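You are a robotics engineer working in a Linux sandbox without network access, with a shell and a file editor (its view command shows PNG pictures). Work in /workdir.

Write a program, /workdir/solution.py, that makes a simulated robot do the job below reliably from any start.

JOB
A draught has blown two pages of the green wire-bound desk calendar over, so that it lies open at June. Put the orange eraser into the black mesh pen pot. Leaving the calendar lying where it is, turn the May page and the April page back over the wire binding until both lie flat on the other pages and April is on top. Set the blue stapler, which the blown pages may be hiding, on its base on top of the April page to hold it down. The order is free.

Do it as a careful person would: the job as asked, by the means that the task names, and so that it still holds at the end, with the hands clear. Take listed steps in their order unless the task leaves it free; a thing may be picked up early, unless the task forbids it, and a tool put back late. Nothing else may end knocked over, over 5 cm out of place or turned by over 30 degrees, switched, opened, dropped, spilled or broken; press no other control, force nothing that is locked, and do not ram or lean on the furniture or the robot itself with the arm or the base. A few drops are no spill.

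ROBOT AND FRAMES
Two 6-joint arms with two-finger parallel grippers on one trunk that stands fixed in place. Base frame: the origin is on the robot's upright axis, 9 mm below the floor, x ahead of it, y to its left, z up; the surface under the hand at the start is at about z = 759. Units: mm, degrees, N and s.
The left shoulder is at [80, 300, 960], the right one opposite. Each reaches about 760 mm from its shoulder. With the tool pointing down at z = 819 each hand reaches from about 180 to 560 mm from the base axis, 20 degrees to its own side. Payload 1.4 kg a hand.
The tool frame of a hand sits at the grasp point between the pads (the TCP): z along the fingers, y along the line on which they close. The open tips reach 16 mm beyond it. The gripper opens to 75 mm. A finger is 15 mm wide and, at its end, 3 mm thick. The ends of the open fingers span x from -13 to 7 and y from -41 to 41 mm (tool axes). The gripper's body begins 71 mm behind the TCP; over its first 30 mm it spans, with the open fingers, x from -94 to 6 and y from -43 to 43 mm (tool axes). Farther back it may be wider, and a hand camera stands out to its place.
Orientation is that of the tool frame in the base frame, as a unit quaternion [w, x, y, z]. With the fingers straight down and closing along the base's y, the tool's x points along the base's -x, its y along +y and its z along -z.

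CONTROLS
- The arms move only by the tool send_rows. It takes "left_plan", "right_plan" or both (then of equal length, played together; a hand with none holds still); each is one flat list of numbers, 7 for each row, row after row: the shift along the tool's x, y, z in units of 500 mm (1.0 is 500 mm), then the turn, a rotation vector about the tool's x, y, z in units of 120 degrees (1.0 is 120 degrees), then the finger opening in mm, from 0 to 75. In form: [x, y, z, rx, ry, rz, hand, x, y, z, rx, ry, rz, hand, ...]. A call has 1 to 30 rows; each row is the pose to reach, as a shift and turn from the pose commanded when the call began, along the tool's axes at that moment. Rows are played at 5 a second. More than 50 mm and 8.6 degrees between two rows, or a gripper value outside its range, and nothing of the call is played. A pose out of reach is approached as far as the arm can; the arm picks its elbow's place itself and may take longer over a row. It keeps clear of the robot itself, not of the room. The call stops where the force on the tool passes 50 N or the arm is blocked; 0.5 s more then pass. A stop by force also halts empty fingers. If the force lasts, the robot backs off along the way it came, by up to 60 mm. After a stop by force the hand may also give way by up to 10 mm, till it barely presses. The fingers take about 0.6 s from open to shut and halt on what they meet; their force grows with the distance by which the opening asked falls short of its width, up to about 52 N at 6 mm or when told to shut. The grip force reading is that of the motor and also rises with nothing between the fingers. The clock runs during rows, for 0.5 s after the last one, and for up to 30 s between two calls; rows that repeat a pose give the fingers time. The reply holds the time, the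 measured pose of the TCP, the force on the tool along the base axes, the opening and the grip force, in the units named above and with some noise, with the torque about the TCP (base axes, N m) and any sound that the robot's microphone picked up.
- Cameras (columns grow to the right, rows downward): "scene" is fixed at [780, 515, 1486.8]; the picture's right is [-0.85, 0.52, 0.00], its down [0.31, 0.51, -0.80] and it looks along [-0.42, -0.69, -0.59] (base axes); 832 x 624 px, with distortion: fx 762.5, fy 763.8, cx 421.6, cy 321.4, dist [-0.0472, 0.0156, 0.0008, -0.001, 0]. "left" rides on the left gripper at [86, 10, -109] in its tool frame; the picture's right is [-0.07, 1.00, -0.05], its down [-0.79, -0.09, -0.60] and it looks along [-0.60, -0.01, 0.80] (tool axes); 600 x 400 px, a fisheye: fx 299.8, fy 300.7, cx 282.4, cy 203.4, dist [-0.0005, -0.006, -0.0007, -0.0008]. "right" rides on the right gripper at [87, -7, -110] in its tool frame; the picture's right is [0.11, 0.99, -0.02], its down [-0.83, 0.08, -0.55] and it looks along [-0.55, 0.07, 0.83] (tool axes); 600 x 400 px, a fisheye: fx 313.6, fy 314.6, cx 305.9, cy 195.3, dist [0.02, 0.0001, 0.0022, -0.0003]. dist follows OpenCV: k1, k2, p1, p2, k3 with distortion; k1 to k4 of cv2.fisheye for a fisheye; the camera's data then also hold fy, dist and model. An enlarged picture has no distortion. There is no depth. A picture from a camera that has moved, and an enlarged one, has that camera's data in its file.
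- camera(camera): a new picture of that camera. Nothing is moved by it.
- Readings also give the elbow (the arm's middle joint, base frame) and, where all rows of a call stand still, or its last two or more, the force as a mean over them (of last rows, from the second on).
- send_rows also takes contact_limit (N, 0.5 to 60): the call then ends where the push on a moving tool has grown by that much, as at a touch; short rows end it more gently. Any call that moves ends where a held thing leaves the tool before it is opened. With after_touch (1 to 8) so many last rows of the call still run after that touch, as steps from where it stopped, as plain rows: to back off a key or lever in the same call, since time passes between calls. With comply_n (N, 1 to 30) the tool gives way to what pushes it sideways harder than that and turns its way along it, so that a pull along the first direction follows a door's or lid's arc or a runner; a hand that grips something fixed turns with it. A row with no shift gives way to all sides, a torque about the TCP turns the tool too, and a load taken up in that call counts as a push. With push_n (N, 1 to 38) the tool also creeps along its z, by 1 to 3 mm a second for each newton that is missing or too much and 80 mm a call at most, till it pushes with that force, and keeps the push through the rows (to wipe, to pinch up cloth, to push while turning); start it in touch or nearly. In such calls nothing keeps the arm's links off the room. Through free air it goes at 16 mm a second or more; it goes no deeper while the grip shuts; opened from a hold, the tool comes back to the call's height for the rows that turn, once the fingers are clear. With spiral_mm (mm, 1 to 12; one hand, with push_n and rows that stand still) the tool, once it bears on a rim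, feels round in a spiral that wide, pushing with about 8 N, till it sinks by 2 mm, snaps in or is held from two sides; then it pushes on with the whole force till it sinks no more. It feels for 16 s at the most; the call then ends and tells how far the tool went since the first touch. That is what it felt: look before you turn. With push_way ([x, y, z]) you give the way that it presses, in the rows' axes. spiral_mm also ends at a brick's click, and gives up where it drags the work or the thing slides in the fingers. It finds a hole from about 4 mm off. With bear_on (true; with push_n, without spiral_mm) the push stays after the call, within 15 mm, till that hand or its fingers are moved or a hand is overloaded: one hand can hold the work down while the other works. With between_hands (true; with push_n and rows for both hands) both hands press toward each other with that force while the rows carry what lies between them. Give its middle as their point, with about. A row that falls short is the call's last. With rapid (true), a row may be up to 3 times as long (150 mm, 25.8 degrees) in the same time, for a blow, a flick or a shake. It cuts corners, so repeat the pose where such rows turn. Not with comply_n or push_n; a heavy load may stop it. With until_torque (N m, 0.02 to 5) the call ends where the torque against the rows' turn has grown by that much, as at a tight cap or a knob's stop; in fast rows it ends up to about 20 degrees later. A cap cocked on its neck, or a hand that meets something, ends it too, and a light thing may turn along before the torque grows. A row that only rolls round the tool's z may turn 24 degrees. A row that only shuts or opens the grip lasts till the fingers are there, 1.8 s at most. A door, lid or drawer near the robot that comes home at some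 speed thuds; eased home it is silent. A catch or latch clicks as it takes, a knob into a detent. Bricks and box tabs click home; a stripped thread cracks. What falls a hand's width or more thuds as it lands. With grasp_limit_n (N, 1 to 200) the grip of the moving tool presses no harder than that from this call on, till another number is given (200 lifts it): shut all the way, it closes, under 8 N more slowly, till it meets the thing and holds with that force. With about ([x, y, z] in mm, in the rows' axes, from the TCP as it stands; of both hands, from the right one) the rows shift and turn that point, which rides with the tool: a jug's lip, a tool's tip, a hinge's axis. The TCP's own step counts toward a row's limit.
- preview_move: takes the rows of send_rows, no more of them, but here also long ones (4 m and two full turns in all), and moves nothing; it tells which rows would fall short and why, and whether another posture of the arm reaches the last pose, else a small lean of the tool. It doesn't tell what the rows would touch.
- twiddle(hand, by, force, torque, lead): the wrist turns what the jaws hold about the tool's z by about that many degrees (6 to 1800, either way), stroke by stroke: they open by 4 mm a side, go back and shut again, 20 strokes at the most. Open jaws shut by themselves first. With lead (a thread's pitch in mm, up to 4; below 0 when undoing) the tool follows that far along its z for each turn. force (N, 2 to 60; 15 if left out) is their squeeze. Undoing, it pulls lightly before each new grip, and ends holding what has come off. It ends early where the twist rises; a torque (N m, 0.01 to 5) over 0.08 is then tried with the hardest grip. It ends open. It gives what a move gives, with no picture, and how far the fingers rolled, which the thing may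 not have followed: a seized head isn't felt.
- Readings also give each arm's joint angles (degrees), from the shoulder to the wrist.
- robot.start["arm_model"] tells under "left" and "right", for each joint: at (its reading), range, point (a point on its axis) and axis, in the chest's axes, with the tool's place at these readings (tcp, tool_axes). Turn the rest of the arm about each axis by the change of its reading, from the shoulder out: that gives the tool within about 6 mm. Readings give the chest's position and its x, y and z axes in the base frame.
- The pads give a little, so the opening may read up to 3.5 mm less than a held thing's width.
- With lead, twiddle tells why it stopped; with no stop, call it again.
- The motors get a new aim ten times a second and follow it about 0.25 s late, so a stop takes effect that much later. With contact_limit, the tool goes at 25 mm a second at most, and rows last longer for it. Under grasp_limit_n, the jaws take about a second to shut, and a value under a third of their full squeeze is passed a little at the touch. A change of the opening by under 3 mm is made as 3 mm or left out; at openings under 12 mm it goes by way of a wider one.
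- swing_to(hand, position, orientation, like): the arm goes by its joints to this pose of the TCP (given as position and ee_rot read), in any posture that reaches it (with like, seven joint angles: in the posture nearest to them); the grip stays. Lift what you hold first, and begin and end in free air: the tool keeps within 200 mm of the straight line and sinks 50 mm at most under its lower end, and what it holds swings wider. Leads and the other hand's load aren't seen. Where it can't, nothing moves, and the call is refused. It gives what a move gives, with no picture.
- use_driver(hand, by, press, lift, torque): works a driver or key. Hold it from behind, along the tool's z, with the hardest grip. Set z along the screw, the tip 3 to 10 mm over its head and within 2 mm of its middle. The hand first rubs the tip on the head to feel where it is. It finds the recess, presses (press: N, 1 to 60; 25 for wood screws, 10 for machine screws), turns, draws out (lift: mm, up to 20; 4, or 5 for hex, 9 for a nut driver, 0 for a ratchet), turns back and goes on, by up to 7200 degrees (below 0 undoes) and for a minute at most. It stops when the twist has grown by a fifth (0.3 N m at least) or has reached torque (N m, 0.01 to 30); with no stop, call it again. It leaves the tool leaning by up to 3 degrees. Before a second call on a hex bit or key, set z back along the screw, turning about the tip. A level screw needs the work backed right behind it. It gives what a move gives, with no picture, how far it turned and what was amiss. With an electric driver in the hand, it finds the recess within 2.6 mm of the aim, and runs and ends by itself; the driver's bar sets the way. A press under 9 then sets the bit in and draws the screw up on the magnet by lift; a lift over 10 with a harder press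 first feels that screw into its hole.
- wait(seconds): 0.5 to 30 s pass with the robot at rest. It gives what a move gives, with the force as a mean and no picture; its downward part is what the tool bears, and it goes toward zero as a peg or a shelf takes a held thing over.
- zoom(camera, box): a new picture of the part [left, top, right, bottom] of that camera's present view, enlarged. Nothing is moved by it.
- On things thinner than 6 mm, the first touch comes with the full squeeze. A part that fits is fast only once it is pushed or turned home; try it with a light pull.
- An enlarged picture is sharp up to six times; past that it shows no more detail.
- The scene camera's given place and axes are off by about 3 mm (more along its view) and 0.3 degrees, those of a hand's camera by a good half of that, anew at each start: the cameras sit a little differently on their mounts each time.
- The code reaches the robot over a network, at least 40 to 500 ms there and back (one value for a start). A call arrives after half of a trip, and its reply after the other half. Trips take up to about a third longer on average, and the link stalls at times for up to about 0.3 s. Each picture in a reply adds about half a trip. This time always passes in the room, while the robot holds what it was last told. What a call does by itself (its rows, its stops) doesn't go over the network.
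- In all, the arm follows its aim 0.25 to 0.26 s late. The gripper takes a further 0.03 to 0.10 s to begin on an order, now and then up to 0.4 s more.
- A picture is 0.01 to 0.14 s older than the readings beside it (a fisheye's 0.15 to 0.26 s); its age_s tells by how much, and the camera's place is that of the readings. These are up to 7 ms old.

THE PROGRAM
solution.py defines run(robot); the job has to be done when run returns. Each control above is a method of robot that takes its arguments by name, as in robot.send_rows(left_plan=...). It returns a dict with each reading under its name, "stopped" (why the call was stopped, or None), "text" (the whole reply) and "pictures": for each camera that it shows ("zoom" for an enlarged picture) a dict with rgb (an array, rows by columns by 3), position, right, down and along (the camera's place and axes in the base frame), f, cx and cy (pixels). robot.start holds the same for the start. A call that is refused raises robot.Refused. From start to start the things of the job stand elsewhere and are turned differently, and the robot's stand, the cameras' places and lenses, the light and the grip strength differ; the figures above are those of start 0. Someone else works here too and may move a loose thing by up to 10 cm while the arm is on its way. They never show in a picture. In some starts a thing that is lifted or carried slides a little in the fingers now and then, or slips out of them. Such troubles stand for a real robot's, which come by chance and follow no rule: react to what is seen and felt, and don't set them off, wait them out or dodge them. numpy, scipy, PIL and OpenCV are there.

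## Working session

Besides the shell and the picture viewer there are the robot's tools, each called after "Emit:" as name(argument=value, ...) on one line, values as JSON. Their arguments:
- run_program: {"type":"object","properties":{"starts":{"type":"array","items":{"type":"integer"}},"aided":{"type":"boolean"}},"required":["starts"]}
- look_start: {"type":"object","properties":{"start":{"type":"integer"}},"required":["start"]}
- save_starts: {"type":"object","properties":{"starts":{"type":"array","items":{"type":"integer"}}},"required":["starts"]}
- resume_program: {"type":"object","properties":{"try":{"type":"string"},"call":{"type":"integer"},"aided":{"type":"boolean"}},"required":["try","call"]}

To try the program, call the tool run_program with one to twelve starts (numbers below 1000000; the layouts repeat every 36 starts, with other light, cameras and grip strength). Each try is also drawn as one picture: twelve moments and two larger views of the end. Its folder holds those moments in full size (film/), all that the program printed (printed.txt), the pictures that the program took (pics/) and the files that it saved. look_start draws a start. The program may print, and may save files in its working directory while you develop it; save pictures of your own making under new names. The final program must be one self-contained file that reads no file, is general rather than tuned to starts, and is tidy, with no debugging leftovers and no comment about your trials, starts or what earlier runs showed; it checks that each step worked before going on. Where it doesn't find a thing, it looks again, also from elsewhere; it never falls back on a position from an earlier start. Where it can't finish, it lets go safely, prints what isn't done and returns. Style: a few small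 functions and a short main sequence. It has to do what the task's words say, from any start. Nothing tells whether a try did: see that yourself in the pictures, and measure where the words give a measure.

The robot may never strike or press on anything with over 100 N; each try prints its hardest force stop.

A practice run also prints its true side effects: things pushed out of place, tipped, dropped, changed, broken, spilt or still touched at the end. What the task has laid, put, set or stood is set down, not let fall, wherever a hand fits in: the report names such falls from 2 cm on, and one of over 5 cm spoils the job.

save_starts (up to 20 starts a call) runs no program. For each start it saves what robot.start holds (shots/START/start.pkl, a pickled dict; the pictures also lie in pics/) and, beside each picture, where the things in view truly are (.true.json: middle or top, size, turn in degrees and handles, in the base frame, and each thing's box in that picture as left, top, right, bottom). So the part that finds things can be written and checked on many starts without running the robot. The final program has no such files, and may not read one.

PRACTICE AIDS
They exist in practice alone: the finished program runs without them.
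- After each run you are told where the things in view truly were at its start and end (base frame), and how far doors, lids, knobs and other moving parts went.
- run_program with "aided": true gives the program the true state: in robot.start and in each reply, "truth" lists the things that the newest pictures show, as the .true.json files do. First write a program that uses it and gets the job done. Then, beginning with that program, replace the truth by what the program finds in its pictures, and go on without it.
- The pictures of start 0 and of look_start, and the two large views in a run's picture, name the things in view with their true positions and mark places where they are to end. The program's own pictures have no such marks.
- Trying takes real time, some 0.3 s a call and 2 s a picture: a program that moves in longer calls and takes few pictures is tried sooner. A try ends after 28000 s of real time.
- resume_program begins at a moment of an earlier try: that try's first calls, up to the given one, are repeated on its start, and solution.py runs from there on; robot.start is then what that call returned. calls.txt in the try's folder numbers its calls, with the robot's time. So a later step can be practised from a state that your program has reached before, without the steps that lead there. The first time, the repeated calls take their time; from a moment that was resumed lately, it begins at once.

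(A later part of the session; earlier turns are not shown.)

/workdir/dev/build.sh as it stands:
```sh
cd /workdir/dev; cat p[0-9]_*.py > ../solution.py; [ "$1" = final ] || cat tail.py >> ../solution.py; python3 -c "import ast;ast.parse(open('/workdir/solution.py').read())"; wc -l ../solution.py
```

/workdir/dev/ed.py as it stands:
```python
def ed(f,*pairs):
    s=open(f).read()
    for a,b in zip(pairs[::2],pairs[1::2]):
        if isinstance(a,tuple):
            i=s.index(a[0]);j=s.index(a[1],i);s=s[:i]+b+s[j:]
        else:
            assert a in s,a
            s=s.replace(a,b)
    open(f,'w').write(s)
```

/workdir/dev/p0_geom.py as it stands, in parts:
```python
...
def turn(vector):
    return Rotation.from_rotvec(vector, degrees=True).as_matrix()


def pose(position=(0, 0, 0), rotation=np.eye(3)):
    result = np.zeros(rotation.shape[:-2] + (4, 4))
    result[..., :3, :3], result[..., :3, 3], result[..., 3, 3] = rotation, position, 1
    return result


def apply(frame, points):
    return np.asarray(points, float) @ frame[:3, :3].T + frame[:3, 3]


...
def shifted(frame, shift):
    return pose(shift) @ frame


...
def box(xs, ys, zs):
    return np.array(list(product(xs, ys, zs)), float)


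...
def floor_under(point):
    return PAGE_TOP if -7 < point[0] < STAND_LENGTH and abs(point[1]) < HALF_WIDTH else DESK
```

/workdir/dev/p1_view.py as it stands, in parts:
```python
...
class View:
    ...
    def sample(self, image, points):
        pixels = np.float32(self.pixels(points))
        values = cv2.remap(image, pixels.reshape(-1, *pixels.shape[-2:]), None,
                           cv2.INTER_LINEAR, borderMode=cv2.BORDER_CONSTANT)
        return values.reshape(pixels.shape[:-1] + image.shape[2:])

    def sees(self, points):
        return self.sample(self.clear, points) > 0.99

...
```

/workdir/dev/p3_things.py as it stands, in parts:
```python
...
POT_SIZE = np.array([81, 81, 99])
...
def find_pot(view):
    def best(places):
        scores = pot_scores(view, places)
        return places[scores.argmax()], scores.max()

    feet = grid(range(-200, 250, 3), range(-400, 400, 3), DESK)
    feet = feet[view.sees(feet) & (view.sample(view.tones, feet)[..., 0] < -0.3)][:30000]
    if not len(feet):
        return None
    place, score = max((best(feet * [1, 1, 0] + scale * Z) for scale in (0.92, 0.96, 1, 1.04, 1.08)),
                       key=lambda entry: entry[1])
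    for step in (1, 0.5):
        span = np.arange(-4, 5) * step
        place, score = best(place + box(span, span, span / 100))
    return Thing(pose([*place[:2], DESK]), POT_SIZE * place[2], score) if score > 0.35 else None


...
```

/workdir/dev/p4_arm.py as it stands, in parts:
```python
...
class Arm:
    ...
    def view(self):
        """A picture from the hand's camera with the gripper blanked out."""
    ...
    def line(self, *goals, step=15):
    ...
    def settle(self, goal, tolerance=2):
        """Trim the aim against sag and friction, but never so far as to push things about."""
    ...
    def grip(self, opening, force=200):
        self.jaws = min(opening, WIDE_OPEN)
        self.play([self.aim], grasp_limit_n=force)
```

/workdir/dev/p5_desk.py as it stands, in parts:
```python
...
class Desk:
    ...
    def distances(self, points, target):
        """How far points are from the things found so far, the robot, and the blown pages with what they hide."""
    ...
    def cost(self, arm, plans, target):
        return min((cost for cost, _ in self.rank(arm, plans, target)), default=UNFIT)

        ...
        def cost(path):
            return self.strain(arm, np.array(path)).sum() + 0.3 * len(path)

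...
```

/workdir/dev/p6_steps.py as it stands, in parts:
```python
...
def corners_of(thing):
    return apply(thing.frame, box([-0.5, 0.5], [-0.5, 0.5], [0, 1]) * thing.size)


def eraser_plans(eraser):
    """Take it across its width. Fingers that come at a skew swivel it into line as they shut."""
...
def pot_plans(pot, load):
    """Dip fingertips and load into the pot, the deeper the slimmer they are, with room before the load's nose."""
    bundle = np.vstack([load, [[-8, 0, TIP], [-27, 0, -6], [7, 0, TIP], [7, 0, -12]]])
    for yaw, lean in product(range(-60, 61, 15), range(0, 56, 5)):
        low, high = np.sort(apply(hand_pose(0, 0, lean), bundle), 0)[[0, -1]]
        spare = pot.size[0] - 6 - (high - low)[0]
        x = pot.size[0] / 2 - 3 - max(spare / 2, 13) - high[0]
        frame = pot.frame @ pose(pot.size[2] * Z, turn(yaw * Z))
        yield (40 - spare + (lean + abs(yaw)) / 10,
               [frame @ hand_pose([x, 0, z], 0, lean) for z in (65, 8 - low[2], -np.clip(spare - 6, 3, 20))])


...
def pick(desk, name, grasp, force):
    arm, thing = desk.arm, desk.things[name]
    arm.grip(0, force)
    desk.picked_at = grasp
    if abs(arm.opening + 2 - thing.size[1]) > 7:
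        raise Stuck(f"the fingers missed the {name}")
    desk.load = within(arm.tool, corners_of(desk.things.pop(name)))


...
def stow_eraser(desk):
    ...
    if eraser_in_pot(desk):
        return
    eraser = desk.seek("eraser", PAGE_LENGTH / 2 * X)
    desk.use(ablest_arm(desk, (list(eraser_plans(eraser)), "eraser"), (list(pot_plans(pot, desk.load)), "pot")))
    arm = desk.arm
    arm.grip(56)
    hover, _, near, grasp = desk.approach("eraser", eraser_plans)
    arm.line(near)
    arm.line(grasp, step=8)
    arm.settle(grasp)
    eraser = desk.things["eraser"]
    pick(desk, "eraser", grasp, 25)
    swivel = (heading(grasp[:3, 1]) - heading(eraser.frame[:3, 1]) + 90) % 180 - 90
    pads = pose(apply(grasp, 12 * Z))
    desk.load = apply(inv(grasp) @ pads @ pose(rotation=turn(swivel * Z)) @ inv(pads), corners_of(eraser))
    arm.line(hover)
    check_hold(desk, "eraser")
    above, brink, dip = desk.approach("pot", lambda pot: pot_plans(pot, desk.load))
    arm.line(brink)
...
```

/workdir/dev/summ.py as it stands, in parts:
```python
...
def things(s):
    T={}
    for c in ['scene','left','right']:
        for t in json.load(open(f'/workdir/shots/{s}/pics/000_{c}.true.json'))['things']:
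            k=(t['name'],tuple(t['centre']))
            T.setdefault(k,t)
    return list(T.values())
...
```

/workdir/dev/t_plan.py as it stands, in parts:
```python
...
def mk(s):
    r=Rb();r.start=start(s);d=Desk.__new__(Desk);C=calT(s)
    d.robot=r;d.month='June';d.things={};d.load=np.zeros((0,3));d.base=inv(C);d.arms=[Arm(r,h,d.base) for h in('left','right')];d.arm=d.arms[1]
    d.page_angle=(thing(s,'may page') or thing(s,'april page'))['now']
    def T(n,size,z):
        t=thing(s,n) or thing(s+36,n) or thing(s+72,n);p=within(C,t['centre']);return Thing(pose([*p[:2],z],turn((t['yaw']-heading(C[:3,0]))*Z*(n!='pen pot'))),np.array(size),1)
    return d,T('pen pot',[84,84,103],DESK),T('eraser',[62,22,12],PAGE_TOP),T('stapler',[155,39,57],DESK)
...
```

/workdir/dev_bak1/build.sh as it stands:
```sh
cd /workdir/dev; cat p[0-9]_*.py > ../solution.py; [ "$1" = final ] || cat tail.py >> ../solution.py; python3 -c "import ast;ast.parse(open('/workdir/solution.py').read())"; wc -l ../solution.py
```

View /workdir/dev/m1.png

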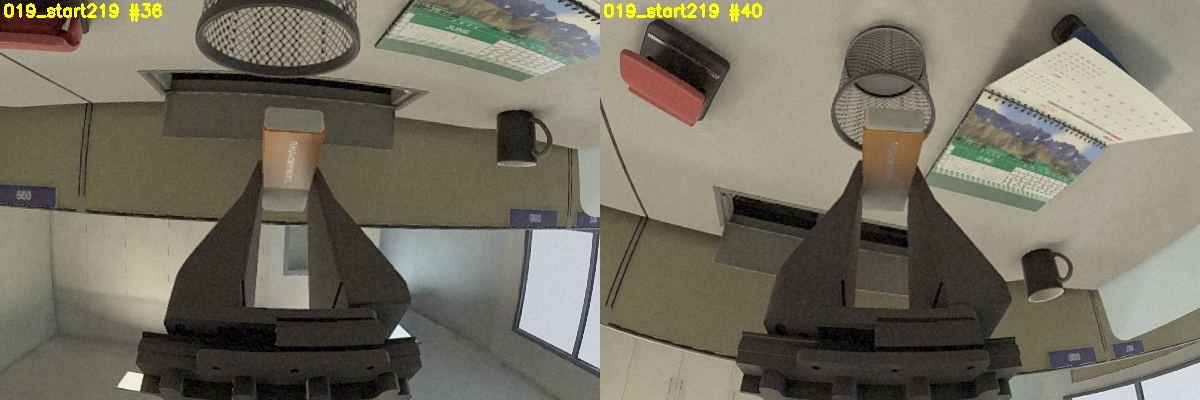

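```bash
cd /workdir/dev; export OMP_NUM_THREADS=1 OPENBLAS_NUM_THREADS=1; python3 - <<'E'
from ed import ed
ed('p3_things.py','''    feet = feet[view.sees(feet) & (view.sample(view.tones, feet)[..., 0] < -0.3)][:30000]
''','''    dark = view.sample(view.tones, feet)[..., 0] < -0.3
    feet = feet[np.where(view.sees(feet), dark, view.sees(feet + POT_SIZE[2] * Z))][:30000]
''')
ed('p6_steps.py','yield (40 - spare + (lean + abs(yaw)) / 10,','yield (40 - spare + abs(yaw) / 10 + (lean / 15) ** 2,',
'range(0, 56, 5)','range(0, 51, 5)',
'''    arm.grip(0, force)
    desk.picked_at = grasp
''','''    desk.picked_at = grasp
    with suppress(Stuck):  # while a thing swivels between the fingers, the robot may take it for lost
        arm.grip(0, force)
    arm.grip(0, force)
''',
'''    arm.line(grasp, step=8)
    arm.settle(grasp)
''','''    arm.line(shifted(grasp, 3 * Z), step=8)
    arm.settle(shifted(grasp, 3 * Z))
    arm.trim[2] = min(arm.trim[2], -2)
    arm.line(shifted(grasp, -4 * Z), step=4)  # rest the fingertips lightly on the page
''')
E
cat > t_slip.py <<'E'
from t_plan import *
rng=np.random.default_rng(2)
for s in list(range(36))[int(sys.argv[1])::4]:
    d,pot,er,st=mk(s);L,R=d.arms;res=[];bad=[]
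    while len(res)<20:
        p=np.array([rng.uniform(-10,110),rng.uniform(-200,-30),0]);p[2]=floor_under(p);y=rng.uniform(-90,90)
        e=er._replace(frame=pose(p,turn(y*Z)));d.things={'pot':pot};D=d.distances(apply(e.frame,box([-31,-15,0,15,31],[-11,11],[3]))[None],'pages')
        if D['pot'].min()<0 or (p[1]>-115 and corners_of(e)[:,0].min()<0): continue
        d.things['eraser']=e;r=[]
        for j in (56,40):
            R.jaws=L.jaws=j;r.append(any(r) or any(d.cost(A,eraser_plans(e),'eraser')<1000 for A in (R,L)))
        res.append(r)
        if not r[-1]:bad.append((int(p[0]),int(p[1]),int(y)))
    print(s,np.sum(res,0),bad)
E
(python3 t_slip.py 0 > a0.txt & python3 t_slip.py 3 > a1.txt; wait); sort -n a0.txt a1.txt
```

```text
0 [19 19] [(36, -168, -27)]
3 [19 20] []
4 [12 12] [(63, -151, 73), (105, -189, -52), (0, -156, 21), (106, -192, 68), (55, -150, -71), (14, -156, -6), (88, -180, 84), (103, -158, 25)]
7 [19 20] []
8 [17 17] [(40, -149, 27), (75, -159, -76), (77, -154, -87)]
11 [18 18] [(40, -149, 27), (105, -197, 52)]
12 [20 20] []
15 [20 20] []
16 [18 18] [(65, -198, -54), (72, -182, 6)]
19 [19 19] [(65, -198, -54)]
20 [20 20] []
23 [14 15] [(20, -153, -4), (67, -195, -74), (92, -170, 53), (68, -65, -82), (28, -151, 34)]
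24 [20 20] []
27 [20 20] []
28 [16 16] [(49, -157, 17), (82, -182, -81), (64, -170, -29), (68, -159, 71)]
31 [20 20] []
32 [14 14] [(65, -163, -79), (105, -168, -46), (108, -164, -43), (20, -149, 17), (70, -172, -54), (54, -161, 24)]
35 [20 20] []
```

```bash
cd /workdir/dev; sh build.sh
```

```text
1015 ../solution.py
```

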